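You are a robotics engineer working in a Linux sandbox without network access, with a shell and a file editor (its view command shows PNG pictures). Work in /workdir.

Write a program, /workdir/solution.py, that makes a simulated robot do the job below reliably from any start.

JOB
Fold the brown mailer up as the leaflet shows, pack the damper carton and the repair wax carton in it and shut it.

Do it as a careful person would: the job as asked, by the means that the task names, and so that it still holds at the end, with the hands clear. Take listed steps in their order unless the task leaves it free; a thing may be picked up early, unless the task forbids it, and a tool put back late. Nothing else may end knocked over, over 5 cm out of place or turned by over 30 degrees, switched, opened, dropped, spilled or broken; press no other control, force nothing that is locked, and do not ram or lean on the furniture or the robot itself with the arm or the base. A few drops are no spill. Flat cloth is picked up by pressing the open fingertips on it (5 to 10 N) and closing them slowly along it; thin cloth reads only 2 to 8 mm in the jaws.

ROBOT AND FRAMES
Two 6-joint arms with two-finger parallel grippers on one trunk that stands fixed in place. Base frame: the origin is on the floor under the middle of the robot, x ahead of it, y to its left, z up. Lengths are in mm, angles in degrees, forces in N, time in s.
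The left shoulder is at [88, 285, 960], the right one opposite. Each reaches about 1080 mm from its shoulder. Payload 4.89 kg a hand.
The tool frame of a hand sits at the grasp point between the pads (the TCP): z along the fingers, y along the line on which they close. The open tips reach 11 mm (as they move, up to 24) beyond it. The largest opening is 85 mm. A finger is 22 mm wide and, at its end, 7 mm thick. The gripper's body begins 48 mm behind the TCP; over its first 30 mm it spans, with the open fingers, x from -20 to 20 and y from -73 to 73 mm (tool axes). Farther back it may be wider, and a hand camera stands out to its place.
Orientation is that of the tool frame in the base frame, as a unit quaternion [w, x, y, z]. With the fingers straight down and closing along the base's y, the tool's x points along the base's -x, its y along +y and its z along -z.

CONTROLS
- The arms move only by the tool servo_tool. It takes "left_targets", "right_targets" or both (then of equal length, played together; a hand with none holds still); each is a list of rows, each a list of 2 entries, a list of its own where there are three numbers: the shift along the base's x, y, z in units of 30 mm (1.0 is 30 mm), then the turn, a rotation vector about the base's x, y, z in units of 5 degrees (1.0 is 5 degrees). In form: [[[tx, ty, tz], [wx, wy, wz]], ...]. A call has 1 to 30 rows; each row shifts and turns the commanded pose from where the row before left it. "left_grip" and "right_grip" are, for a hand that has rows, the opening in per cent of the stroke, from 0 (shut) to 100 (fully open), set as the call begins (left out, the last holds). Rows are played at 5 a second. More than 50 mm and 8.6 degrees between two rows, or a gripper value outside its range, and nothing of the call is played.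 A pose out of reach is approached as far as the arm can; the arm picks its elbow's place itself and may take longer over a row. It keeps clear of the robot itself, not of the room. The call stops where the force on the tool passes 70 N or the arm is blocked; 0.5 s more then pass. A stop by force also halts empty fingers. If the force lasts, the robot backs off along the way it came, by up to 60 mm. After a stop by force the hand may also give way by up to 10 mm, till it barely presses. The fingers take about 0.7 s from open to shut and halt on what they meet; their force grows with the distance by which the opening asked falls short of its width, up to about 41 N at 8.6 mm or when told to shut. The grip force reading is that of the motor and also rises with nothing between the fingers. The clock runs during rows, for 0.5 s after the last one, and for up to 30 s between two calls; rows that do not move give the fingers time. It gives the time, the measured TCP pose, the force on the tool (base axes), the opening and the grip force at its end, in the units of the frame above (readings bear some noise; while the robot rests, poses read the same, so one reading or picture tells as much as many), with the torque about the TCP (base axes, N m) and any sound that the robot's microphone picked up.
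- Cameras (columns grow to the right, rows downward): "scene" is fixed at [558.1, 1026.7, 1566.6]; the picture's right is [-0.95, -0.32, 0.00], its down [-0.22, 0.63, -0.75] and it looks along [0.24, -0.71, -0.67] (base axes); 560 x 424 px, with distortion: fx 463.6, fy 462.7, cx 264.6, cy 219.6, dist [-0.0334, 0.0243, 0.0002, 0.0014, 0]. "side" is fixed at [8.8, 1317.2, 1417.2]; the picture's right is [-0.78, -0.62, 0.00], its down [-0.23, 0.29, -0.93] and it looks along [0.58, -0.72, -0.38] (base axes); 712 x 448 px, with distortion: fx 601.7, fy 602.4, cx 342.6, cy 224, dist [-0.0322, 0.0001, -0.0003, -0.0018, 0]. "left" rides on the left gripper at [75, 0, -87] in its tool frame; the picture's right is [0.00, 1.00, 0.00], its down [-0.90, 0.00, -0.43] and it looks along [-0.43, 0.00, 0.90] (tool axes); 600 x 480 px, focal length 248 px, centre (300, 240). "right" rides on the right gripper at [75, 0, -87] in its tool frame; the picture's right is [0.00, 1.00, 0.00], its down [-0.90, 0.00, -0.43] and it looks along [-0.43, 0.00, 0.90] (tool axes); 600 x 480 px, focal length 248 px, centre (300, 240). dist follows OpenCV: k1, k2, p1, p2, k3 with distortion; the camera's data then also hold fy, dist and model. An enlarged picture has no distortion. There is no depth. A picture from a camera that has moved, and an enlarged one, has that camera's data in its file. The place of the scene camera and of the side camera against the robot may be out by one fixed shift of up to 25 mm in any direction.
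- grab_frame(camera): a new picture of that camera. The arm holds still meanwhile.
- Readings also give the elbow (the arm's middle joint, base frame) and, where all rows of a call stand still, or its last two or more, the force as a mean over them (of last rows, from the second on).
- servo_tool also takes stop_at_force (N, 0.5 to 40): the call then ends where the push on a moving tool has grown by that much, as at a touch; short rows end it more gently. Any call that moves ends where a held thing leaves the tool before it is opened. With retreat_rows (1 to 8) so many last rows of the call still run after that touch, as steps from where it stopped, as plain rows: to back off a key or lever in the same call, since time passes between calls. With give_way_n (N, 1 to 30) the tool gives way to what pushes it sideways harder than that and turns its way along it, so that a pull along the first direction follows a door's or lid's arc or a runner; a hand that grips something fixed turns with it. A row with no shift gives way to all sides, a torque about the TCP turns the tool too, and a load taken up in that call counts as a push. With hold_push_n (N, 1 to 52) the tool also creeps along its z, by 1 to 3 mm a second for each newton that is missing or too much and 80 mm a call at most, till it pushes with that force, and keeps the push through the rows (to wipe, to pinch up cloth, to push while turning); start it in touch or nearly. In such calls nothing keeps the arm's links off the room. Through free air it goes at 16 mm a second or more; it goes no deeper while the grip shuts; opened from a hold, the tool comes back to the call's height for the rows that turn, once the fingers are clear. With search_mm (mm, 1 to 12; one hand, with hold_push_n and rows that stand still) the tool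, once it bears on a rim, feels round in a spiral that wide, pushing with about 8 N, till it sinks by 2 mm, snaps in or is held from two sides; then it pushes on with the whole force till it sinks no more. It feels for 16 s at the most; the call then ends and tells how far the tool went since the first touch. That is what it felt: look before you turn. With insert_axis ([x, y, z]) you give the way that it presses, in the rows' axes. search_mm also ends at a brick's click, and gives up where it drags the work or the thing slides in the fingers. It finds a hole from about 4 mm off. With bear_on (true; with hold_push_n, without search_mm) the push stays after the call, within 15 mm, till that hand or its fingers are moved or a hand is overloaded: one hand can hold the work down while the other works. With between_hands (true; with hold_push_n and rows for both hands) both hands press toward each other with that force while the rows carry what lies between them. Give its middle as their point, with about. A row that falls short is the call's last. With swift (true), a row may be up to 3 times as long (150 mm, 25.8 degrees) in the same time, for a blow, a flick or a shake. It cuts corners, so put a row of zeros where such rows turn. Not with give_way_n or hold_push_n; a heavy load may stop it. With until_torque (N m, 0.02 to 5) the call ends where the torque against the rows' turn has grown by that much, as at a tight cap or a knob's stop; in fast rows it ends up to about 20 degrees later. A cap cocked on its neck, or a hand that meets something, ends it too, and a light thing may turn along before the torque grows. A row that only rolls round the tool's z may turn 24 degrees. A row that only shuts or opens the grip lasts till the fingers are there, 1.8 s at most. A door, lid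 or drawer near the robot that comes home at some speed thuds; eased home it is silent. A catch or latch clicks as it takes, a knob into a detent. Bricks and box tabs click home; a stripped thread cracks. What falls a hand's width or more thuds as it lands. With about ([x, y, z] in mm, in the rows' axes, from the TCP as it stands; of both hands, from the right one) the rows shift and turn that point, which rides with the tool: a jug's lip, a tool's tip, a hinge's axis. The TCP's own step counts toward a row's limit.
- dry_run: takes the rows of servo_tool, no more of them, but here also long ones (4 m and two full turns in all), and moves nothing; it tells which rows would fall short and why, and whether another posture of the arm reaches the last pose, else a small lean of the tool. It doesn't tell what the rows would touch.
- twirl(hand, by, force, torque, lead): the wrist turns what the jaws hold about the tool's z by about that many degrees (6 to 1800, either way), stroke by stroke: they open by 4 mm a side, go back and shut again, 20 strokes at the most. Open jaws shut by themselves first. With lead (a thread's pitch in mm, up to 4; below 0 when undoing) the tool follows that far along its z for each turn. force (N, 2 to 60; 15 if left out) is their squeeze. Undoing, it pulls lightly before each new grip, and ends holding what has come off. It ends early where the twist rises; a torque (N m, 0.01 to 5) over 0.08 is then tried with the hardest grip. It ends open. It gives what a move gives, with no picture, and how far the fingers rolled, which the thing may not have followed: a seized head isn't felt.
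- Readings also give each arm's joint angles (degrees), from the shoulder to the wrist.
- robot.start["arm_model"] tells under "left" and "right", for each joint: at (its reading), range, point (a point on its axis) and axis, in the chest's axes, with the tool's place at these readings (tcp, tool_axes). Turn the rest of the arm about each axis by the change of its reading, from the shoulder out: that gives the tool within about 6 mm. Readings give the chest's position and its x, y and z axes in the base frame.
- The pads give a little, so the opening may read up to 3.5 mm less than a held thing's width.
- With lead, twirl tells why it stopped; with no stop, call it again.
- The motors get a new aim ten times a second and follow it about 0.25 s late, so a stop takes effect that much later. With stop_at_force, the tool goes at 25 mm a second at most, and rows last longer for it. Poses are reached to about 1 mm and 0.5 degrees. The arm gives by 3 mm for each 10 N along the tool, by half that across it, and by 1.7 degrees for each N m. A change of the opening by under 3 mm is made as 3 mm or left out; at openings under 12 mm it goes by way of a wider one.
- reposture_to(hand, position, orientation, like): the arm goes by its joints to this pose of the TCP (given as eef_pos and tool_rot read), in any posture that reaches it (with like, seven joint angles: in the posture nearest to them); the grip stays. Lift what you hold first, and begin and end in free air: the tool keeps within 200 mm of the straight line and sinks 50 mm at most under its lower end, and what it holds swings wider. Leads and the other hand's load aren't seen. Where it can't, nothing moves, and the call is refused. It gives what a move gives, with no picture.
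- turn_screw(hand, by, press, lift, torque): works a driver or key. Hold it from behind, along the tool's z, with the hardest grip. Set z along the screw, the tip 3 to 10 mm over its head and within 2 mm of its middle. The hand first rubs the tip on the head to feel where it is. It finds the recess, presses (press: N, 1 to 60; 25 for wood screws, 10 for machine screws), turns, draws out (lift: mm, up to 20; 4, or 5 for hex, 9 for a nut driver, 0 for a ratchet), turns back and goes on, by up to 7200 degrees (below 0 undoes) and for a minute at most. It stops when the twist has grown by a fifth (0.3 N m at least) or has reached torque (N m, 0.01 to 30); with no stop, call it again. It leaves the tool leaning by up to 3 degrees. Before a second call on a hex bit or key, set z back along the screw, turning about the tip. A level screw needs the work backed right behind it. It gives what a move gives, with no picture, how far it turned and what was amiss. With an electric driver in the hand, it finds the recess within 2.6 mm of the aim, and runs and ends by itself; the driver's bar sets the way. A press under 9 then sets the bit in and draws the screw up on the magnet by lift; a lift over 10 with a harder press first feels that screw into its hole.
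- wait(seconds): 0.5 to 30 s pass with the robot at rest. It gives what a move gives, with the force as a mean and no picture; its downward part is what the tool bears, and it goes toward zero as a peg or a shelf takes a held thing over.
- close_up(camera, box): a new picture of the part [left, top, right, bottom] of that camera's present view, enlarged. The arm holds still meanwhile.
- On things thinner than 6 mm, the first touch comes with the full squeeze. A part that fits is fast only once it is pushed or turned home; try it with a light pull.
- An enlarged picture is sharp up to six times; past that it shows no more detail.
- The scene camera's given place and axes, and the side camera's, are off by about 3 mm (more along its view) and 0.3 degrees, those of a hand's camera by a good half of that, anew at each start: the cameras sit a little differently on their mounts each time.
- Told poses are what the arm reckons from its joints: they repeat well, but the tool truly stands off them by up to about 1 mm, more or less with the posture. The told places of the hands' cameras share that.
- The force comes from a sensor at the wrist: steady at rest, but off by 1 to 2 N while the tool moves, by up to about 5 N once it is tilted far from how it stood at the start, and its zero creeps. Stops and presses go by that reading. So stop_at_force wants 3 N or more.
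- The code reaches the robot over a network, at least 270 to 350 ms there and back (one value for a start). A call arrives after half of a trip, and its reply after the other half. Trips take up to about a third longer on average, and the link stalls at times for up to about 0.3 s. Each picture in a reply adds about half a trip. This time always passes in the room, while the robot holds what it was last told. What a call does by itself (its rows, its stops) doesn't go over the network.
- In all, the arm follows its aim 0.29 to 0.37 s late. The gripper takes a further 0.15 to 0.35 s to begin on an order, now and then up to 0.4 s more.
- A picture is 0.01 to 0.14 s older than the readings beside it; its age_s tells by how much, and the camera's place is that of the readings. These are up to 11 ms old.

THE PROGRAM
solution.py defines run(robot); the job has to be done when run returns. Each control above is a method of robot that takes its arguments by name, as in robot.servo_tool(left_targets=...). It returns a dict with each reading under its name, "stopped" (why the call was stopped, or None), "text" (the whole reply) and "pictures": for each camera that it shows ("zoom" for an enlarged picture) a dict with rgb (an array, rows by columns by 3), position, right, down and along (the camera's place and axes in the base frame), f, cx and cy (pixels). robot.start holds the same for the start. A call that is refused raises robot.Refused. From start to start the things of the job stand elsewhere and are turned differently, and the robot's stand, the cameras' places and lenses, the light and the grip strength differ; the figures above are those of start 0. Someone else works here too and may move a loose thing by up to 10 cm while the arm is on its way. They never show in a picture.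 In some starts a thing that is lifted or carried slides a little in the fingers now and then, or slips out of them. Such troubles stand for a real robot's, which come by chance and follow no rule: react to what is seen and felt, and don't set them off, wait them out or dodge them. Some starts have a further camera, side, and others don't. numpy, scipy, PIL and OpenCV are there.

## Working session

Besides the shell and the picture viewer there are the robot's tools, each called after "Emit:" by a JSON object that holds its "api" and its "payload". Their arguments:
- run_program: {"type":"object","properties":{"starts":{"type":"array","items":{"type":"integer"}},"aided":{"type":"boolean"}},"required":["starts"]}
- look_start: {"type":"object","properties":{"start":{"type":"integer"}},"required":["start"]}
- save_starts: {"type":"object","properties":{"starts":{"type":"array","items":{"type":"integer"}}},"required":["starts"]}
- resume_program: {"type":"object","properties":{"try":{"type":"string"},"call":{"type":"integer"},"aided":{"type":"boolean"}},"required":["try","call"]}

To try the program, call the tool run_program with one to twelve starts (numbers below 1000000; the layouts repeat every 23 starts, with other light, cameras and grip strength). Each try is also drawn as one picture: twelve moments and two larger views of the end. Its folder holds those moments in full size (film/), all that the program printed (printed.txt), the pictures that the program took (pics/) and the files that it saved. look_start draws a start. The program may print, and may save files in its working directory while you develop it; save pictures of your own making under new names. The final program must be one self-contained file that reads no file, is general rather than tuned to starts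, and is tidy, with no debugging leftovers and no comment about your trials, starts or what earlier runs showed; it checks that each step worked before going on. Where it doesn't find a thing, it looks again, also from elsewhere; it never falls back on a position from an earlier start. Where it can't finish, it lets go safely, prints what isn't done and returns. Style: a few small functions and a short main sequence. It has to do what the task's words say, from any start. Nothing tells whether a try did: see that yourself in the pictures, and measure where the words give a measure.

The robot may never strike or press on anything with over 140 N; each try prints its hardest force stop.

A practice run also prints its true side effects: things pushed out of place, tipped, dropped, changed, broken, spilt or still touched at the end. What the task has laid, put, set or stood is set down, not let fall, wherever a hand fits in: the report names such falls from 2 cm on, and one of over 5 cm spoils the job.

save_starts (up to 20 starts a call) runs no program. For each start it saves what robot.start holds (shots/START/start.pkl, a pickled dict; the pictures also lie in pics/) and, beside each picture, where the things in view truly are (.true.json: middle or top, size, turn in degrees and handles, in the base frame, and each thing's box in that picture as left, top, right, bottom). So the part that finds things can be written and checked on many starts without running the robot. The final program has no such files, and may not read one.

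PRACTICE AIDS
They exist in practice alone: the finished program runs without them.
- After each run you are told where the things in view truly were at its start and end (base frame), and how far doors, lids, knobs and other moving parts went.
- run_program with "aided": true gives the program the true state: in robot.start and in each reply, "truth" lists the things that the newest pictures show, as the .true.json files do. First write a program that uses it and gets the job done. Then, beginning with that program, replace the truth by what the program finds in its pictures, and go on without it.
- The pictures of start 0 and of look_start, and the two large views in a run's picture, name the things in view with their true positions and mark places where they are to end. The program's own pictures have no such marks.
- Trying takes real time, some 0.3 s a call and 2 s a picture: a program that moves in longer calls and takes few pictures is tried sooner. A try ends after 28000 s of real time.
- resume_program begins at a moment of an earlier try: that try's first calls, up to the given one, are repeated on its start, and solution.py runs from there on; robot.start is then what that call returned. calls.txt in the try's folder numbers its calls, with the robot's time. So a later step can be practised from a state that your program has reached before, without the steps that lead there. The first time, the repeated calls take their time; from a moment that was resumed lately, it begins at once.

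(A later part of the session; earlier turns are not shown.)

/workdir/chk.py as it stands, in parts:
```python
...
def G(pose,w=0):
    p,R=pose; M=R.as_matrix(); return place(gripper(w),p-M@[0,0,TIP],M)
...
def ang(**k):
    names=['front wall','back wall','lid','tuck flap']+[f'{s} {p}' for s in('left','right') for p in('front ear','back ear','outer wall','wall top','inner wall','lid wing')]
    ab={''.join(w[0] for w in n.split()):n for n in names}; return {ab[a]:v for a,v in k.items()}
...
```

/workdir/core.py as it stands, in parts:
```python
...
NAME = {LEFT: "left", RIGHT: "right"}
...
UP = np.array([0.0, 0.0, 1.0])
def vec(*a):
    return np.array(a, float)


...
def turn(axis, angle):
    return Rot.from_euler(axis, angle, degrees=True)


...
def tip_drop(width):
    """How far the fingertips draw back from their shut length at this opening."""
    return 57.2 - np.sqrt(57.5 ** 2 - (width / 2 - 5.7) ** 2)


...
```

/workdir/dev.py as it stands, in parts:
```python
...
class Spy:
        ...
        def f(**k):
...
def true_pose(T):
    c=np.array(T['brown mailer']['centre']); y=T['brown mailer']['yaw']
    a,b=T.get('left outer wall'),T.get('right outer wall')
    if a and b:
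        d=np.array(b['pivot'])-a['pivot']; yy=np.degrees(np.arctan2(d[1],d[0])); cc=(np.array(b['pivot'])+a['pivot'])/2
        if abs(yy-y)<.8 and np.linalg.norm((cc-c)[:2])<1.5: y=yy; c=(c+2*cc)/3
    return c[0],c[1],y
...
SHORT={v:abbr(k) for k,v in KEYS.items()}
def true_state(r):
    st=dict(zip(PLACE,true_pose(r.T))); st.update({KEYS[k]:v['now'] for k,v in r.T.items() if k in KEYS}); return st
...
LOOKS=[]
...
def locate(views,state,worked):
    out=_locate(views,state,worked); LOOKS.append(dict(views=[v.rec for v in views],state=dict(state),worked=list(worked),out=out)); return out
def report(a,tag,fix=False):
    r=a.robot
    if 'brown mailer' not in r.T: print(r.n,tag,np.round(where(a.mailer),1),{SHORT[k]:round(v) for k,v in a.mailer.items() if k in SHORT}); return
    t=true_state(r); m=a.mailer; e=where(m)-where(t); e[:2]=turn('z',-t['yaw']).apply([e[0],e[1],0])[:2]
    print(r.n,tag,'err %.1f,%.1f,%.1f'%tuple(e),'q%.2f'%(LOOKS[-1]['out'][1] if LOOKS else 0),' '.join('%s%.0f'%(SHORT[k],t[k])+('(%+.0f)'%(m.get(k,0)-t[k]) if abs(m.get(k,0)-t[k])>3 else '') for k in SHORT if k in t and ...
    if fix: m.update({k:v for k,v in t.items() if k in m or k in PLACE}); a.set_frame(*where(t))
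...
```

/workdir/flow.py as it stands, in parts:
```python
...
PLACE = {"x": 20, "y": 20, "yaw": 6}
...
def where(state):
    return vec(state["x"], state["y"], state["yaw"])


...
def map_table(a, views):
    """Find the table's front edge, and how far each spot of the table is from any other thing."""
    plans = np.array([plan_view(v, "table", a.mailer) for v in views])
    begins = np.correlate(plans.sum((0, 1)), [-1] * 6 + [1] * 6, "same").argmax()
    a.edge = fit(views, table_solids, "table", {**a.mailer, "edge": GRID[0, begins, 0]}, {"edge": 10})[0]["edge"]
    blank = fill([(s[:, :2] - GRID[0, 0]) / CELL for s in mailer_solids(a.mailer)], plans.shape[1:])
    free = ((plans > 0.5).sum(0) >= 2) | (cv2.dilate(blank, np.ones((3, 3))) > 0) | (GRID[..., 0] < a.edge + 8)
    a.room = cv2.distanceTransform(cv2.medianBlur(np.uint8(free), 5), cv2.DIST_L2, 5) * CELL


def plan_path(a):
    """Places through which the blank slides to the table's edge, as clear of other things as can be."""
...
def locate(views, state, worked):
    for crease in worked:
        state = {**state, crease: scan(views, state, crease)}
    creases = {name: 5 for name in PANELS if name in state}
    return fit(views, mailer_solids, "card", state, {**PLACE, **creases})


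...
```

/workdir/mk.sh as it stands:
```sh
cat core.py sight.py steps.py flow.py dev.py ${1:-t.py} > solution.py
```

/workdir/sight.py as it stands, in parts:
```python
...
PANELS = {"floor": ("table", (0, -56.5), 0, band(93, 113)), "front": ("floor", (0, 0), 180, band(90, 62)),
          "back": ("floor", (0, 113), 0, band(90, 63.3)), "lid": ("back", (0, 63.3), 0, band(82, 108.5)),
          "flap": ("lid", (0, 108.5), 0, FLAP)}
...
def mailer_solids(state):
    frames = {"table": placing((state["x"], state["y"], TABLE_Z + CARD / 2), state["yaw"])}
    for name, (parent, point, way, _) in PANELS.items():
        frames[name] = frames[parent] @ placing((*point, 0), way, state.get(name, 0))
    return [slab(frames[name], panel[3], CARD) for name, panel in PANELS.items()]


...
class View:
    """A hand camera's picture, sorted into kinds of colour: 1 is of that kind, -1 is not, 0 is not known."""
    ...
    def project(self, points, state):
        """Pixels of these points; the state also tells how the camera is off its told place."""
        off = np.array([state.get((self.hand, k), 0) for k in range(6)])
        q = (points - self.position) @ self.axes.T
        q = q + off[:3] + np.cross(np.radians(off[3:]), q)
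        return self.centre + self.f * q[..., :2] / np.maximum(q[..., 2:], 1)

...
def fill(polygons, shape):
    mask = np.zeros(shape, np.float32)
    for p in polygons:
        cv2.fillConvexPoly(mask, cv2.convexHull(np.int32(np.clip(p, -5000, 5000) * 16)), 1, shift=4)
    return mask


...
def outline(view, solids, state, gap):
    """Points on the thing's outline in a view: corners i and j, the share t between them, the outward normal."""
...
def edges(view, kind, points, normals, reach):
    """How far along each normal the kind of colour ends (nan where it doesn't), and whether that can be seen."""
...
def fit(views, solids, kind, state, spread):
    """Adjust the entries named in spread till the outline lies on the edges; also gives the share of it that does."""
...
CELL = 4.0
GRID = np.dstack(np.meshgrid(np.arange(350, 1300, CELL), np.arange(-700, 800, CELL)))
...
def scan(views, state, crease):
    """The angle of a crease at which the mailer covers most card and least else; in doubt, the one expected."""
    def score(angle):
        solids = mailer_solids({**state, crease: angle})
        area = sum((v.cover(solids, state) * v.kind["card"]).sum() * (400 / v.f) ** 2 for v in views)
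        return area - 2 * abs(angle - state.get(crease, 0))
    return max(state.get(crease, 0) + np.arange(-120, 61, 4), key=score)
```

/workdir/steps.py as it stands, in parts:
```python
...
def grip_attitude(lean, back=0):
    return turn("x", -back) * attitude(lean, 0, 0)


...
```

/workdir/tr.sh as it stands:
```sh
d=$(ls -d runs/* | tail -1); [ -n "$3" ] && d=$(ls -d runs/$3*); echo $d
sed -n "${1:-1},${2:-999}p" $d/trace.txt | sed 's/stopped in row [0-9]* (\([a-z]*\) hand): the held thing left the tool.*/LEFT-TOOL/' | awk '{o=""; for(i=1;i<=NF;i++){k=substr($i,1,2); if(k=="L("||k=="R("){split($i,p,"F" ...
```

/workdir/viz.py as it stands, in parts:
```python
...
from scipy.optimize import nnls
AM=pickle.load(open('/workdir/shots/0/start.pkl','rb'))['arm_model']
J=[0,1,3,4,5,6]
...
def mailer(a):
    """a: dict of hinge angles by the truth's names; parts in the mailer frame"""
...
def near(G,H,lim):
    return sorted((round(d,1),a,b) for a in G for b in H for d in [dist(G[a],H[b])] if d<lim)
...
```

```bash
cd /workdir
cat > off.py <<'E'
"""offline replay of looks"""
import pickle,glob,sys,os,time
exec(''.join(open('/workdir/'+f).read() for f in('core.py','sight.py','steps.py','flow.py','dev.py')))
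class R_:
    def __init__(s,T): s.T=T
def load(run):
    d=sorted(glob.glob('/workdir/runs/%s*'%run))[-1]; return pickle.load(open(d+'/looks.pkl','rb'))
def mk(rec):
    p=dict(rec['pic']); p['rgb']=cv2.imdecode(p['png'],1); v=View(p,rec['hand'],rec['cast']); v.rgb=p['rgb']; return v
def truth(rec): return true_state(R_(rec['T']))
def overlay(v,solids,st,kind='card',all=False):
    im=v.rgb[:,:,::-1].copy(); S=solids(st)
    if all:
        for s in S: cv2.polylines(im,[cv2.convexHull(np.int32(v.project(s,st)*16))],True,(0,255,255),1,cv2.LINE_AA,4)
    sc=v.f/np.linalg.norm(S[0].mean(0)-v.position); i,j,t,n,p=outline(v,S,st,3*sc); o,seen=edges(v,kind,p,n,int(2*sc)+2)
    for q,oo,ss in zip(p,o,seen): cv2.circle(im,tuple(np.int32(q*16)),14,(0,255,0) if abs(oo)<2*sc else (0,0,255) if ss else (255,0,255),-1,cv2.LINE_AA,4)
    return im
def sheet(ims,nc,f='/workdir/m.png',w=None):
    if w: ims=[cv2.resize(i,(w,w*i.shape[0]//i.shape[1]),interpolation=cv2.INTER_AREA) for i in ims]
    ims=list(ims)+[ims[0]*0+255]*(-len(ims)%nc); cv2.imwrite(f,np.vstack([np.hstack(ims[i:i+nc]) for i in range(0,len(ims),nc)]))
def err(m,t):
    e=where(m)-where(t); e[:2]=turn('z',-t['yaw']).apply([e[0],e[1],0])[:2]
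    return '%.1f,%.1f,%.1f '%tuple(e)+' '.join('%s%.0f(%+.0f)'%(SHORT[k],t[k],m.get(k,0)-t[k]) for k in SHORT if k in t and abs(m.get(k,0)-t[k])>3)
E
cat > /tmp/a.py <<'E'
exec(open('/workdir/off.py').read())
REC,L=load('043_start11'); ims=[]
print(len(REC),[l['views'] for l in L])
for k in (2,4,5,8):
    l=L[k]
    for i in l['views']: ims.append(overlay(mk(REC[i]),mailer_solids,l['out'][0]))
sheet(ims,4,w=450)
E
python3 /tmp/a.py
```

```text
32 [[10, 11], [12, 13], [14, 15], [16, 17], [16, 17], [18, 19], [18, 19], [20, 21], [22, 23], [24, 25], [26, 27], [28, 29], [30, 31]]
```

View /workdir/m.png

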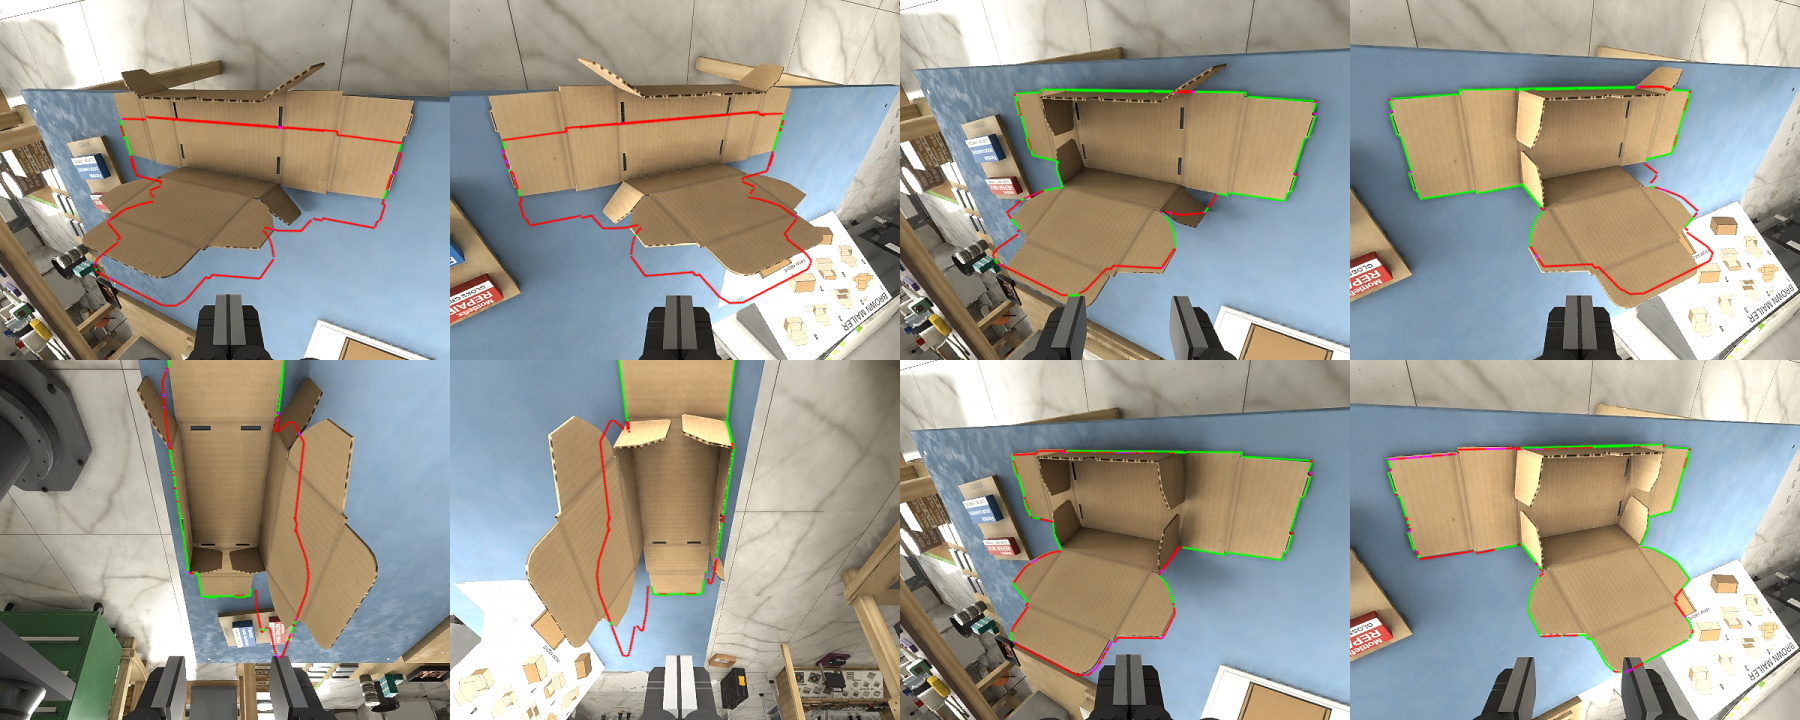

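```bash
cd /workdir; python3 - <<'E'
s=open('sight.py').read()
s=s.replace("return area - 2 * abs(angle - state.get(crease, 0))","return area - min(15 * abs(angle - state.get(crease, 0)), 400)")
s=s.replace("np.arange(-120, 61, 4)","np.arange(-132, 61, 3)")
open('sight.py','w').write(s)
s=open('flow.py').read()
s=s.replace('''    begins = np.correlate(plans.sum((0, 1)), [-1] * 6 + [1] * 6, "same").argmax()
''','''    begins = np.correlate((plans > 0.5).sum((0, 1)), [-1] * 6 + [1] * 6, "same").argmax()
''')
s=s.replace('''    for crease in worked:
        state''','''    for crease in [c for c in ("back", "lid", "back") if c in state] + list(worked):
        state''')
open('flow.py','w').write(s)
s=open('dev.py').read()
s=s.replace("out=out)); return out","out=(dict(out[0]),out[1]))); return out")
open('dev.py','w').write(s)
E
cat > /tmp/a.py <<'E'
exec(open('/workdir/off.py').read())
class A: pass
for run in ('043_start7','043_start11'):
    REC,L=load(run); V=[mk(r) for r in REC[2:8]]; t=truth(REC[7])
    for k in (1,.3,.15,.08):
        mounts={(h,i):k*(1.7 if i<2 else 2.5 if i<3 else .17) for h in NAME for i in range(6)}
        st,q=fit(V,mailer_solids,'card',{k:t[k]+1 for k in PLACE},{**PLACE,**mounts})
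        print(run,k,err(st,t),'%.2f'%q,np.round([st[m] for m in mounts],1).tolist(),[err(fit([v],mailer_solids,'card',st,PLACE)[0],t) for v in V] if k in(1,.15) else '')
    a=A(); a.mailer=st; map_table(a,V); print(a.edge,[np.round(p).tolist() for p in plan_path(a)[2::7]])
    cv2.imwrite('/tmp/room%s.png'%run[-1],cv2.resize(np.uint8(np.clip(a.room*3+(a.room>0)*60,0,255)),None,fx=2,fy=2))
sheet([cv2.imread('/tmp/room7.png'),cv2.imread('/tmp/room1.png')],2)
REC,L=load('043_start11'); seen=set()
for l in L:
    if tuple(l['views']) in seen: continue
    seen.add(tuple(l['views'])); V=[mk(REC[i]) for i in l['views']]; t=truth(REC[l['views'][-1]]); g=dict(l['state']); w=[x for x in l['worked'] if x not in(('top',1),('top',-1))]
    if 'back' in w: g.update({('back ear',h):-42 for h in NAME})
    if 'front' in w: g.update({('front ear',h):-30 for h in NAME})
    t0=time.time(); st,q=locate(V,g,w); print(l['views'],'%.2f'%q,err(st,t),'%.1fs'%(time.time()-t0))
E
python3 /tmp/a.py
```

```text
043_start7 1 -0.0,0.2,0.0  0.96 [1.6, 2.6, -2.9, 0.5, -0.1, -0.2, 0.8, -0.3, -0.3, -0.0, -0.1, -0.1] ['0.3,0.1,-0.0 ', '0.0,0.2,0.0 ', '-0.7,0.5,0.1 ', '-0.7,-0.0,0.0 ', '-0.0,0.4,-0.0 ', '0.2,0.2,0.0 ']
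043_start7 0.3 -0.1,0.3,-0.0  0.95 [0.6, 0.4, -3.2, 0.2, -0.0, -0.1, 0.4, -0.2, -0.1, 0.0, -0.0, -0.0] 
043_start7 0.15 -0.1,0.1,0.0  0.94 [0.2, -0.5, -2.5, 0.1, -0.0, -0.0, 0.1, -0.2, 0.1, 0.0, -0.0, -0.0] ['0.7,-0.0,0.0 ', '-0.0,0.0,0.0 ', '-1.5,0.4,-0.0 ', '-0.6,-0.0,0.0 ', '0.2,0.2,-0.0 ', '0.1,0.0,0.0 ']
043_start7 0.08 -0.1,-0.3,0.1  0.91 [0.1, -0.6, -1.4, 0.1, -0.0, -0.0, -0.2, -0.1, 0.1, 0.0, -0.0, -0.0] 
582.0000000000141 [[775.0, 234.0, -125.0], [632.0, 290.0, -90.0]]
043_start11 1 -0.2,-1.6,-0.3  0.95 [2.8, 0.8, -1.9, 0.0, -0.1, -0.2, 0.2, 4.1, -4.0, 0.5, 0.2, 0.1] ['-0.4,-1.7,-0.3 ', '-0.2,-1.7,-0.2 ', '0.2,-2.0,-0.2 ', '1.2,-1.6,-0.3 ', '-0.6,-1.6,-0.3 ', '-0.1,-1.3,-0.3 ']
043_start11 0.3 -0.3,-1.6,-0.2  0.94 [1.6, 0.5, -1.2, 0.0, 0.0, -0.0, 0.8, 1.3, -4.2, 0.2, 0.1, 0.0] 
043_start11 0.15 -0.4,-1.7,-0.2  0.91 [1.2, 0.0, -0.2, 0.0, 0.0, 0.0, 0.9, -0.0, -3.1, 0.1, 0.1, 0.0] ['-0.6,-1.8,-0.2 ', '-0.5,-1.8,-0.1 ', '-0.1,-1.9,-0.2 ', '1.9,-1.7,-0.1 ', '-1.0,-1.7,-0.2 ', '-0.1,-1.5,-0.0 ']
043_start11 0.08 -0.6,-1.9,-0.2  0.88 [1.0, 0.0, 0.1, 0.0, 0.1, 0.0, 0.5, -0.5, -1.8, 0.1, 0.1, 0.0] 
623.6111921831886 [[785.0, 192.0, -72.0], [674.0, 190.0, -90.0]]Traceback (most recent call last):
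  File "/tmp/a.py", line 18, in <module>
    t0=time.time(); st,q=locate(V,g,w); print(l['views'],'%.2f'%q,err(st,t),'%.1fs'%(time.time()-t0))
                         ~~~~~~^^^^^^^
  File "<string>", line 852, in locate
AttributeError: 'View' object has no attribute 'rec'
```

View /workdir/m.png

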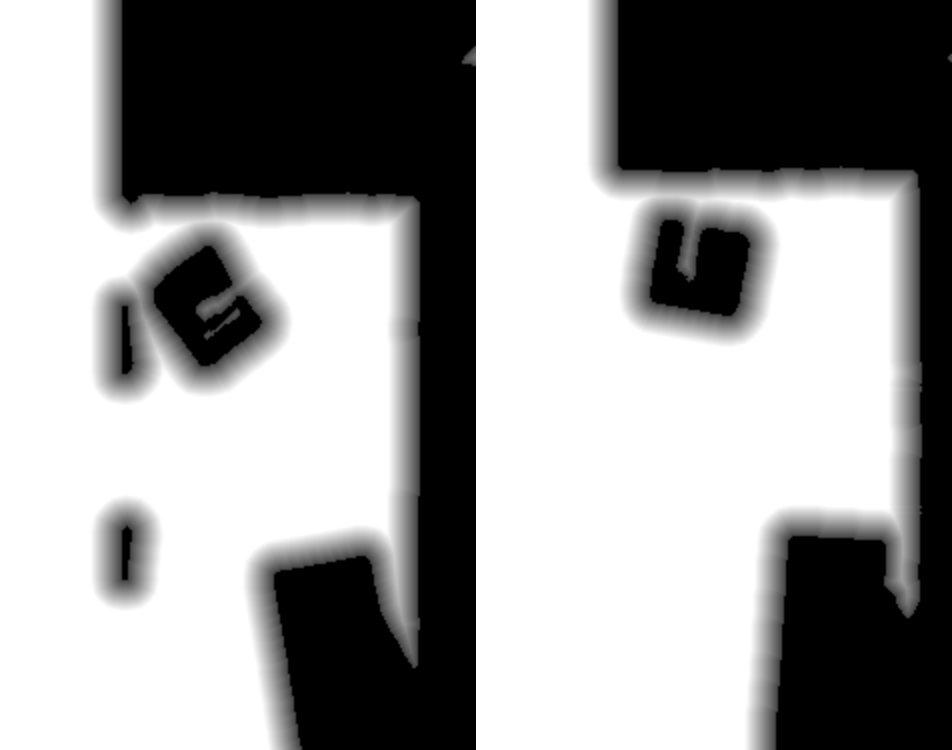

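```bash
cd /workdir; sed -i 's/v.rgb=p\[.rgb.\]; return v/v.rgb=p["rgb"]; v.rec=0; return v/' off.py; cat > /tmp/b.py <<'E'
exec(open('/workdir/off.py').read())
import json
REC,L=load('043_start7'); V=[mk(r) for r in REC[2:8]]
sheet([V[i].rgb[:,:,::-1] for i in (0,2,5)]+[np.uint8(cv2.cvtColor(V[i].kind['table']*127+127,cv2.COLOR_GRAY2BGR)) for i in (0,2,5)],3,w=500)
names=set()
for s in range(23):
    T={}
    for f in glob.glob(f'/workdir/shots/{s}/pics/*.true.json'): T.update({t['name']:t for t in json.load(open(f))['things']})
    names|={n for n in T if 'mailer' not in n}
    g=lambda n:(*np.int32(T[n]['centre'][:2]),int(T[n]['yaw'])) if n in T else ()
    print(s,*[','.join(map(str,g(n))) for n in ('brown mailer','spares board')],[','.join(map(str,g(n))) for n in T if 'leaflet' in n])
print(names)
E
python3 /tmp/b.py; python3 /tmp/a.py | tail -11; cp m.png m2.png; python3 /tmp/b.py >/dev/null
```

```text
0 696,297,-98  []
1 758,210,-114 693,-150,-60 []
2 752,47,-77 768,-303,87 []
3 700,196,-80 810,-148,-151 []
4 678,264,-86  []
5 726,61,-61 755,-292,121 []
6 757,228,-123 723,-195,114 []
7 775,204,-126 761,-75,143 []
8 723,146,-103 860,-227,7 []
9 709,235,-90  []
10 759,68,-76 753,-291,54 []
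11 787,192,-72 794,-154,-80 []
12 732,288,-94 773,-93,-32 []
13 729,207,-86  []
14 751,13,-69 789,-343,-176 []
15 769,134,-64  []
16 749,210,-93 738,-139,-51 []
17 780,240,-107  []
18 750,272,-127  []
19 776,98,-117 915,-236,82 []
20 774,100,-137 722,-278,134 []
21 780,290,-105 819,-133,-5 []
22 765,313,-118 774,-69,3 []
{'spares board', 'damper carton', 'repair wax carton'}
[10, 11] 0.94 0.2,-1.8,-0.3  0.2s
[12, 13] 0.88 0.2,-1.7,-0.3  1.2s
[14, 15] 0.83 -0.1,-2.3,-0.4 lbe-42(+42) rbe-44(+44) 0.8s
[16, 17] 0.85 -0.1,-1.4,-0.1 lfe-30(+30) lbe-35(+35) rfe81(+7) rbe84(+4) 1.1s
[18, 19] 0.74 2.4,-1.3,0.1 lfe-30(+30) lbe-35(+35) rfe81(+8) rbe84(+4) 1.1s
[20, 21] 0.88 -0.1,-1.5,-0.2 lfe-30(+30) lbe-35(+35) rfe81(+7) rbe84(+4) 1.1s
[22, 23] 0.90 0.4,-1.5,-0.4 fw88(-7) lfe81(+5) rbe84(+3) 1.1s
[24, 25] 0.90 0.6,-2.1,-0.1 fw88(-4) lfe83(-4) rbe84(+6) 1.0s
[26, 27] 0.93 0.3,-1.7,-0.2 lfe90(-7) lbe90(-7) rbe84(+5) 1.1s
[28, 29] 0.93 -0.2,-2.2,-0.0 lfe90(-7) 0.9s
[30, 31] 0.96 0.2,-1.8,-0.2 lfe90(-7) rfe90(-6) rbe90(-6) 1.1s
```

View /workdir/m.png

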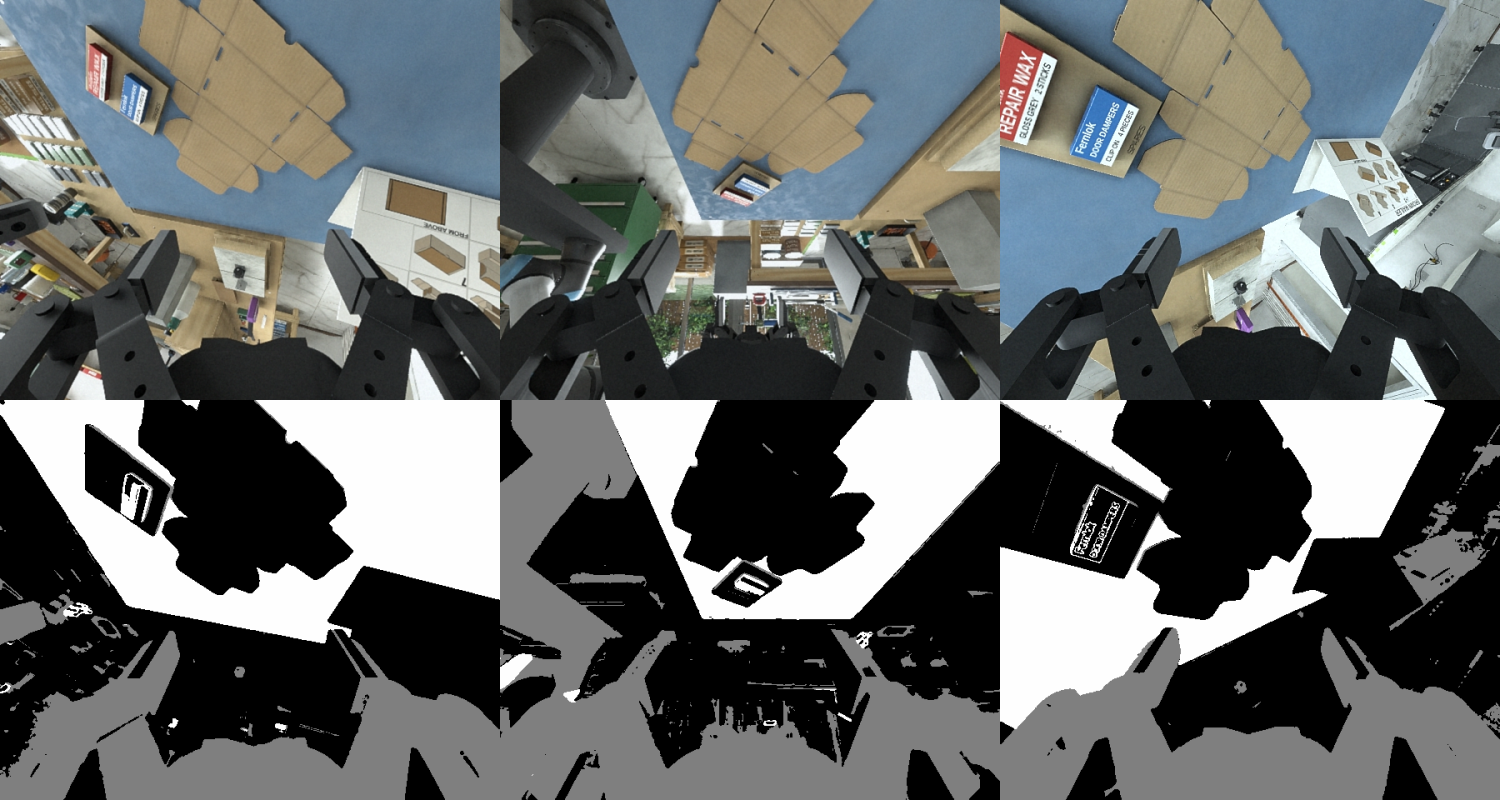

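```bash
cd /workdir; python3 - <<'E'
s=open('flow.py').read()
s=s.replace('''    begins = np.correlate((plans > 0.5).sum((0, 1)), [-1] * 6 + [1] * 6, "same").argmax()
''','''    blank = fill([(s[:, :2] - GRID[0, 0]) / CELL for s in mailer_solids(a.mailer)], plans.shape[1:])
    blank = cv2.dilate(blank, np.ones((3, 3))) > 0
    begins = ((np.roll(plans, -1, 2) > 0.5) & (np.roll(plans, 1, 2) < -0.5) & ~blank).sum((0, 1)).argmax()
''')
s=s.replace('''    blank = fill([(s[:, :2] - GRID[0, 0]) / CELL for s in mailer_solids(a.mailer)], plans.shape[1:])
    free = ((plans > 0.5).sum(0) >= 2) | (cv2.dilate(blank, np.ones((3, 3))) > 0) | (GRID[..., 0] < a.edge + 8)
''','''    free = (plans > 0.5).any(0) | blank | (GRID[..., 0] < a.edge + 60)
''')
open('flow.py','w').write(s)
E
python3 /tmp/a.py | grep -a '^[0-9.]* \[\['; python3 - <<'E'
exec(open('/workdir/off.py').read())
L=pickle.load(open('/workdir/runs/043_start11/log.pkl','rb'))
for i,(n,tag,r,T) in enumerate(L):
    if tag in('carry','slide_blank') and L[i+1][1]!=tag:
        print(n,tag,np.round(true_pose(T),1),r['left_eef_pos'],r['right_eef_pos'],r['left_width'],r['right_width'])
E
./tr.sh 24 60 043_start11
```

```text
577.999999999986 [[735.0, 264.0, -125.0], [628.0, 260.0, -90.0]]
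623.5959333170352 [[785.0, 192.0, -72.0], [674.0, 190.0, -90.0]]
19 slide_blank [678.3 190.3 -88.5] [745.9, 343.6, 843.8] [601.3, 37.6, 844.8] 0.0 0.0
59 carry [714.  190.3 -90. ] [655.3, 231.3, 788.7] [654.9, -19.7, 1045.4] 2.9 0.0
82 carry [714.  189.3 -90. ] [672.6, 287.3, 1094.3] [654.8, 146.5, 790.6] 40.0 2.9
99 carry [714.3 189.7 -90.3] [692.0, 398.1, 1044.9] [655.2, 146.9, 790.1] 0.0 2.9
137 carry [713.7 190.  -90.3] [655.8, 232.1, 789.3] [691.2, -19.5, 1046.1] 2.9 40.0
runs/043_start11
24 fold_back_wa L(-115,255,10)F2,3,-1 R(20,-74,-17)w85 fw=-3 M=0,-3,15y-1t15
25 fold_back_wa L(-60,246,11)F1,3,0
26 fold_back_wa L(-61,246,11)F1,3,0 R(19,-74,20)w85 fw=-1 M=1,-1,8y-1t7
27 hold L(-61,246,11)F2,3,0 R(20,-13,16)w65F-2,0,-3
28 hold L(-61,246,11)F1,3,0 R(20,-13,11)w65F-2,-1,-2 bw=4 l=3 M=2,-1,4y-2t3
29 hold L(-61,245,11)F0,4,0 R(20,-12,8)w67F3,-1,29 bw=7 l=5 M=2,0,1y-2t0
30 fold_back_wa L(-59,-12,87)F2,3,1 bw=132 tf=1 l=6
31 crease L(-33,22,46)F-1,1,3 lbe=-3 bw=136 rbe=-3 l=2
32 crease L(-34,9,22)F1,6,24 lbe=-74 bw=161 rbe=-78 l=-28
33 crease
34 crease L(-32,30,48)F2,2,0 lbe=-42 bw=130 rbe=-45 l=-12
35 fold_back_wa L(-58,104,55)F1,2,0 bw=96
36 fold_back_wa L(-198,133,105)F2,2,-1
37 fold_back_wa L(-198,134,105)F2,2,0 R(20,-42,51)w65F-2,0,-3 M=1,-1,1y-2t0 !LEFT-TOOL
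38 fold_back_wa L(-198,134,105)F2,2,0 R(19,-40,63)w65F-1,0,-3
39 look L(-195,-15,286)F2,2,-1 R(194,-16,286)w65F-2,1,-2 M=1,-1,1y0t0
40 look
41 look
42 fold_front_w L(-91,0,110) R(59,-150,69)F-1,0,-2 M=0,0,1y0t0
43 hold L(-63,16,13) R(59,-150,69)F-1,0,-3
44 hold L(-63,16,6) R(59,-150,69)F-2,0,-3
45 hold L(-63,16,4)F1,-6,33 R(59,-151,69)F-1,0,-3
46 fold_front_w R(32,-105,-27)F-1,0,-3
47 fold_front_w R(31,-27,40)F-1,-4,0 fw=130 rfe=0
48 crease R(32,-20,42)F-2,-2,0 fw=134
49 crease R(32,-8,26)F1,-2,15 lfe=-62 fw=156 rfe=-62
50 crease R(32,-32,44)F-1,-1,-2 lfe=-30 fw=127 rfe=-30
51 fold_front_w R(32,-132,95)F-1,0,-3 fw=89 rbe=-44
52 fold_front_w L(-83,-4,100) R(201,-61,125) M=-1,-1,1y0t0
53 look L(-195,-15,286)F2,1,-1 R(195,-15,286)F-2,0,-2
54 look
55 look
56 pinch_front_ L(-31,-69,27)w55F1,2,-1 R(196,-16,286)F-2,0,-2 M=-1,0,1y-0t0
57 pinch_front_ L(-32,-63,27)w20 R(196,-16,286)F-2,0,-2
58 pinch_front_ L(-32,-57,27)w3 R(196,-16,286)F-3,0,-2 fw=88 bw=95 M=-2,1,2y1t0
59 carry L(-31,-58,27)w3 R(196,-53,286)F-2,0,-2 bw=94 M=0,0,2y0t0
60 fold_ear R(129,107,22)F-4,0,-1 bw=93
```

```bash
cd /workdir; cat > /tmp/b.py <<'E'
exec(open('/workdir/off.py').read())
for run in ('043_start7','043_start11'):
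    REC,L=load(run); t=truth(REC[7]); t={k:t[k] for k in PLACE}; print(run,np.round(where(t),1))
    for i,r in enumerate(REC[:10 if run[-1]=='7' else 12]):
        v=mk(r); t=truth(r); t={k:t[k] for k in PLACE}; h=v.hand
        st,q=fit([v],mailer_solids,'card',t,{(h,k):5 for k in range(3)}); e=np.array([st[h,k] for k in range(3)])
        s6,q6=fit([v],mailer_solids,'card',t,{(h,k):5 if k<3 else .5 for k in range(6)})
        print(i,NAME[h],'cam',np.round(e,1),'base',np.round(e@v.axes,1),'%.2f'%q,'6dof',np.round([s6[h,k] for k in range(6)],2),'%.2f'%q6)
E
python3 /tmp/b.py
```

```text
043_start7 [ 775.   204.  -125.4]
0 left cam [-0.5 -0.9 -5.2] base [-4.1  1.7  2.9] 0.92 6dof [ 2.12  2.33 -3.64  0.42 -0.2  -0.23] 0.94
1 right cam [-0.3  0.3 -1.5] base [-0.7 -1.   1. ] 0.94 6dof [ 0.52 -0.29 -1.47 -0.06 -0.07 -0.09] 0.94
2 left cam [-0.6 -0.8 -5.2] base [-4.2  0.5  3.2] 0.94 6dof [ 0.7   1.58 -3.82  0.32 -0.08 -0.13] 0.95
3 right cam [ 0.2  0.3 -0.7] base [-0.3 -0.   0.7] 0.95 6dof [ 1.9   1.53 -0.07  0.17 -0.19 -0.07] 0.95
4 left cam [ 1.2 -2.  -3.6] base [1.2 4.1 0.3] 0.96 6dof [ 2.03  1.8  -3.01  0.4  -0.04 -0.2 ] 0.96
5 right cam [-0.4 -0.1  0.7] base [ 0.4  0.5 -0.5] 0.96 6dof [ 0.56 -0.21  0.86  0.01 -0.06 -0.1 ] 0.97
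6 left cam [-0.6  0.3 -5.8] base [-3.6  2.3  4. ] 0.92 6dof [ 1.27  3.43 -3.67  0.47 -0.12 -0.18] 0.94
7 right cam [ 0.   0.2 -0.7] base [-0.3 -0.3  0.5] 0.95 6dof [ 0.06 -0.25 -0.72 -0.04  0.02 -0.06] 0.95
8 left cam [ 2.6  0.5 -0.7] base [1.6 2.1 0.8] 0.95 6dof [ 1.98  0.89 -1.19  0.24  0.04  0.  ] 0.96
9 right cam [-0.3 -2.9 -0.4] base [-2.5  1.3 -0.8] 0.85 6dof [-0.1  -1.13 -0.3   0.33  0.09 -0.25] 0.90
043_start11 [787. 192. -72.]
0 left cam [ 0.8 -0.3 -4.1] base [-2.8  2.5  1.8] 0.95 6dof [ 2.41  1.25 -3.73  0.23 -0.2  -0.06] 0.95
1 right cam [ 1.3 -0.5 -8.1] base [-5.7 -2.6  5.3] 0.86 6dof [ 1.23  2.58 -7.01  0.4  -0.08  0.2 ] 0.88
2 left cam [ 1.3 -0.2 -3.4] base [-2.5  2.   1.9] 0.95 6dof [ 2.18  1.03 -2.98  0.17 -0.15  0.04] 0.96
3 right cam [ 1.8 -0.7 -7.5] base [-5.7  0.2  5.2] 0.92 6dof [ 1.48  2.35 -5.97  0.43 -0.05  0.14] 0.91
4 left cam [0.  0.2 0.4] base [ 0.  -0.5 -0.1] 0.97 6dof [ 1.65 -0.13 -0.08 -0.05 -0.23  0.01] 0.98
5 right cam [ 2.7 -1.9 -6.6] base [-2.7 -6.5  2. ] 0.97 6dof [ 1.31  2.04 -4.91  0.44  0.05  0.29] 0.97
6 left cam [ 1.4  0.3 -3.7] base [-2.1  3.   1.6] 0.94 6dof [ 2.96  1.   -3.05  0.16 -0.21 -0.02] 0.96
7 right cam [ 1.8 -0.2 -7.4] base [-5.1 -1.9  5.4] 0.90 6dof [ 1.85  2.84 -6.1   0.42 -0.12  0.21] 0.93
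8 left cam [ 3.2 -1.3  0.2] base [-2.   2.7 -0.7] 0.92 6dof [ 2.72 -1.03 -0.03  0.14 -0.01  0.22] 0.94
9 right cam [ 0.4 -1.3 -3.4] base [-2.6 -0.5  2.5] 0.88 6dof [ 0.73 -0.46 -4.31  0.34 -0.08  0.11] 0.88
10 left cam [ 1.6 -0.3 -3.4] base [-2.3  2.8  1. ] 0.95 6dof [ 2.11  0.52 -3.18  0.1  -0.06 -0.03] 0.95
11 right cam [ 1.4 -0.7 -7.4] base [-5.4 -2.1  4.8] 0.92 6dof [ 0.98  2.7  -5.95  0.47 -0.02  0.22] 0.93
```

```bash
cd /workdir; cat > /tmp/b.py <<'E'
exec(open('/workdir/off.py').read())
import collections
R=collections.defaultdict(list); names=[n for n,p in PANELS.items() for _ in range(2*len(p[3]))]
flat=np.vstack(mailer_solids(dict(x=0,y=0,yaw=0))); D=[]
for run in ('043_start7','043_start11'):
    REC,L=load(run)
    for i,r in enumerate(REC[:8 if run[-1]=='7' else 12]):
        v=mk(r); t=truth(r); t={k:t[k] for k in PLACE}; h=v.hand
        st,q=fit([v],mailer_solids,'card',t,{(h,k):2 if k<3 else .2 for k in range(6)})
        S=mailer_solids(st); sc=v.f/np.linalg.norm(S[0].mean(0)-v.position); i,j,tt,n,p=outline(v,S,st,2*sc); o,seen=edges(v,'card',p,n,int(3*sc)+2)
        D.append(np.nanmedian(o))
        for a,b,oo in zip(i,j,o):
            if oo==oo: R[(str(names[a]),tuple(np.round((flat[a]+flat[b])[:2]/2).astype(int).tolist()))].append((oo/sc,flat[a,2]+flat[b,2]>2*742))
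print(np.round(D,2))
for k,x in sorted(R.items(),key=lambda kv:kv[0][1][::-1]):
    x=np.array(x)
    if len(x)>120: print(k[1],'%.1f/%.1f'%tuple(np.median(x[x[:,1]==b,0]) if (x[:,1]==b).sum()>15 else 9 for b in(1,0)),end=' | ')
E
python3 /tmp/b.py
```

```text
[-0.16 -0.14 -0.04 -0.07  0.03  0.06 -0.16 -0.11 -0.33 -0.16 -0.2  -0.13
  0.03  0.04 -0.32 -0.18 -0.22 -0.23 -0.32 -0.12]
(0, -118) -0.2/0.0 | (-104, -116) -0.6/-0.5 | (103, -116) -0.6/-0.6 | (-130, -108) -0.5/-0.8 | (130, -108) -1.1/-0.8 | (-142, -82) -0.4/-0.9 | (142, -82) -0.9/-0.8 | (-192, -52) -0.5/-0.7 | (192, -52) 0.0/-0.5 | (-225, -30) -0.4/-0.7 | (225, -30) -0.4/-0.2 | (-222, 0) 0.2/0.1 | (222, 0) 0.3/0.6 | (-225, 30) -0.5/-0.4 | (225, 30) -0.5/-0.2 | (-192, 52) -0.3/0.0 | (192, 52) -0.1/-0.1 | (124, 58) 0.4/9.0 | (-142, 82) -0.4/-0.9 | (142, 82) -0.6/-0.7 | (-130, 108) -0.4/9.0 | (130, 108) -0.2/-0.5 | (-104, 116) -0.2/9.0 | (104, 116) -0.1/9.0 | (-135, 185) 0.1/-0.3 | (135, 185) -0.0/-0.0 | (-108, 212) -0.2/9.0 | (108, 212) -0.3/9.0 | (-77, 247) 0.0/-0.4 | (77, 247) 0.1/-0.1 | (0, 285) -0.3/9.0 | 
```

```bash
cd /workdir; cat chk.py; sed -n 1,40p runs/039_start9/trace.txt | cut -c1-150
```

```text
from viz import *
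from core import *
def G(pose,w=0):
    p,R=pose; M=R.as_matrix(); return place(gripper(w),p-M@[0,0,TIP],M)
def TAB(edge=-85): return {'table':np.array([[u,v,z] for u in(-600,600) for v in(edge,600) for z in(0,-30)],float)}
def A(h,pose,xy=(660,250),yaw=-90,q=None):
    Z=turn('z',yaw); o=vec(*xy,740); p,R=pose; n=NAME[h]; M=(Z*R).as_matrix(); t=o+Z.apply(p)-M@[0,0,TIP]
    q=q0(n) if q is None else q; t0,M0,_,_=fk(n,q); d=Rot.from_matrix(M@M0.T).as_rotvec()
    for k in np.linspace(.1,1,10): q,e=ik(n,t0+(t-t0)*k,Rot.from_rotvec(d*k).as_matrix()@M0,q)
    return {k:(v-o)@Z.as_matrix() for k,v in arm(n,q).items()},q,e
def ang(**k):
    names=['front wall','back wall','lid','tuck flap']+[f'{s} {p}' for s in('left','right') for p in('front ear','back ear','outer wall','wall top','inner wall','lid wing')]
    ab={''.join(w[0] for w in n.split()):n for n in names}; return {ab[a]:v for a,v in k.items()}
def short(L,n=3): return ' '.join('%s/%s:%.0f'%(a,''.join(w[0] for w in b.split()) if ' ' in b else b,d) for d,a,b in L[:n])
exec(open('/workdir/steps.py').read())
1 watch dam:344,151,21 y174 t0 rep:336,72,20 y174 t0 rwt=81 lwt=83 rfe=90 row=90 riw=98 rbe=90 low=90 liw=96 l=-11 tf=1 M=-1,-3,1y-1t0
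2 watch 
3 steady L(-93,-8,67)w70 fw=89 bw=90 M=0,0,1y-0t0
4 feel_down L(-93,-8,58)w70 
5 steady L(-94,-8,56)w72F1,-2,19 M=0,0,3y-0t1
6 pick L(-420,-126,56)w72F1,-2,17 R(0,0,54)w56 M=-327,-110,2y5t1
7 pick L(-420,-126,56)w72F1,-2,17 R(0,0,19)w56 
8 pick L(-420,-126,56)w72F1,-2,17 R(1,-1,19)w36 rep:0,-1,20 y180 t0 
9 pick L(-420,-126,56)w72F1,-2,16 R(0,0,94)w36 rep:-1,0,96 y180 t0 M=-327,-110,2y5t0
10 put_in L(-94,-7,56)w72F1,-2,17 R(0,-2,62)w36 rep:0,-3,63 y181 t3 M=0,1,2y-0t0
11 put_in L(-94,-7,56)w72F1,-2,17 R(1,-2,22)w36 rep:0,-3,24 y181 t3 
12 put_in L(-94,-7,56)w71F1,-2,17 R(0,-2,22)w43 rep:0,-2,12 y181 t0 
13 put_in L(-94,-7,56)w71F2,-1,17 R(0,-12,112)w43 
14 push_back L(-94,-7,56)w72F2,-2,18 R(1,-38,51) 
15 push_back L(-94,-7,56)w72F1,-1,18 R(1,9,10) rep:0,37,12 y181 t0 
16 push_back L(-94,-7,56)w72F1,-1,18 R(1,-20,101) 
17 watch 
18 pick L(-420,-205,56)w72F1,-1,19 R(1,0,56)w68 M=-327,-188,2y5t0
19 pick L(-420,-205,56)w72F1,-1,19 R(1,0,19)w68 
20 pick L(-420,-205,56)w72F1,-1,19 R(0,0,20)w48 dam:0,0,22 y180 t0 
21 pick L(-420,-205,56)w72F1,-1,18 R(1,0,94)w48 dam:0,0,96 y180 t0 
22 put_in L(-94,-8,56)w72F0,-2,18 R(151,-20,110)w45 dam:192,16,9 y179 t0 rep:0,36,11 y181 t0 M=0,0,1y-0t0 !heard: thud | stopped in row 12 (right hand
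23 put_in L(-94,-8,56)w72F1,-2,19 R(0,-10,60)w45 rep:0,36,12 y181 t0 M=0,0,2y-0t0
24 put_in L(-94,-8,56)w72F1,-1,18 R(0,-12,21)w45 
25 put_in L(-94,-8,56)w72F0,-1,18 R(0,-11,21)w55 
26 put_in L(-94,-8,56)w72F1,-1,18 R(0,-21,110)w55 
27 main L(-94,-8,56)w72F0,-1,18 R(230,-60,150)w55 rep:0,36,11 y181 t0 M=0,0,1y-0t0
28 watch 
```

```bash
cd /workdir; cat > /tmp/p.py <<'E'
import sys; sys.path.insert(0,'/workdir')
from chk import *
B=mailer(ang(fw=89,bw=89,l=-11,lfe=90,rfe=90,lbe=90,rbe=90,low=90,row=90,lwt=82,rwt=82,liw=97,riw=97))
B={k:B[k] for k in('front wall','back wall','lid','tuck flap','right inner wall','right outer wall','right wall top','floor')}
def clear(w,v,z,back,lean):
    R=grip_attitude(lean,back); out=[]
    for ww in (w,w+4):
        out+=near(G((vec(0,v,z)+R.apply(UP)*tip_drop(w),R),ww),B,30)[:2]
    return sorted(out)
for w,lean in((48,0),(48,25),(36,0),(36,25)):
  for z in ((14,17,20,23,26) if w==48 else (23.5,27,31)):
    for back in (0,-4,-8):
        vs=[v for v in range(-26,20) if clear(w,v,z,back,lean)[0][0]>1.0]
        print('w%d l%d z%.0f b%d:%s'%(w,lean,z,back,(vs[0],vs[-1]) if vs else '-'),end=' ')
    print()
E
python3 /tmp/p.py
```

```text
w48 l0 z14 b0:- w48 l0 z14 b-4:- w48 l0 z14 b-8:- 
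w48 l0 z17 b0:- w48 l0 z17 b-4:- w48 l0 z17 b-8:- 
w48 l0 z20 b0:(-14, -1) w48 l0 z20 b-4:- w48 l0 z20 b-8:- 
w48 l0 z23 b0:(-14, -1) w48 l0 z23 b-4:(-12, 4) w48 l0 z23 b-8:(8, 8) 
w48 l0 z26 b0:(-15, 0) w48 l0 z26 b-4:(-12, 4) w48 l0 z26 b-8:(-9, 9) 
w48 l25 z14 b0:- w48 l25 z14 b-4:- w48 l25 z14 b-8:- 
w48 l25 z17 b0:- w48 l25 z17 b-4:- w48 l25 z17 b-8:- 
w48 l25 z20 b0:- w48 l25 z20 b-4:- w48 l25 z20 b-8:- 
w48 l25 z23 b0:- w48 l25 z23 b-4:- w48 l25 z23 b-8:- 
w48 l25 z26 b0:- w48 l25 z26 b-4:- w48 l25 z26 b-8:- 
w36 l0 z24 b0:(-21, 2) w36 l0 z24 b-4:(-18, 10) w36 l0 z24 b-8:(-15, 14) 
w36 l0 z27 b0:(-21, 3) w36 l0 z27 b-4:(-18, 10) w36 l0 z27 b-8:(-15, 15) 
w36 l0 z31 b0:(-21, 4) w36 l0 z31 b-4:(-18, 11) w36 l0 z31 b-8:(-16, 16) 
w36 l25 z24 b0:(-3, -1) w36 l25 z24 b-4:(1, 6) w36 l25 z24 b-8:(5, 11) 
w36 l25 z27 b0:(-6, 0) w36 l25 z27 b-4:(-1, 6) w36 l25 z27 b-8:(4, 11) 
w36 l25 z31 b0:(-21, 0) w36 l25 z31 b-4:(-18, 7) w36 l25 z31 b-8:(2, 12) 
```

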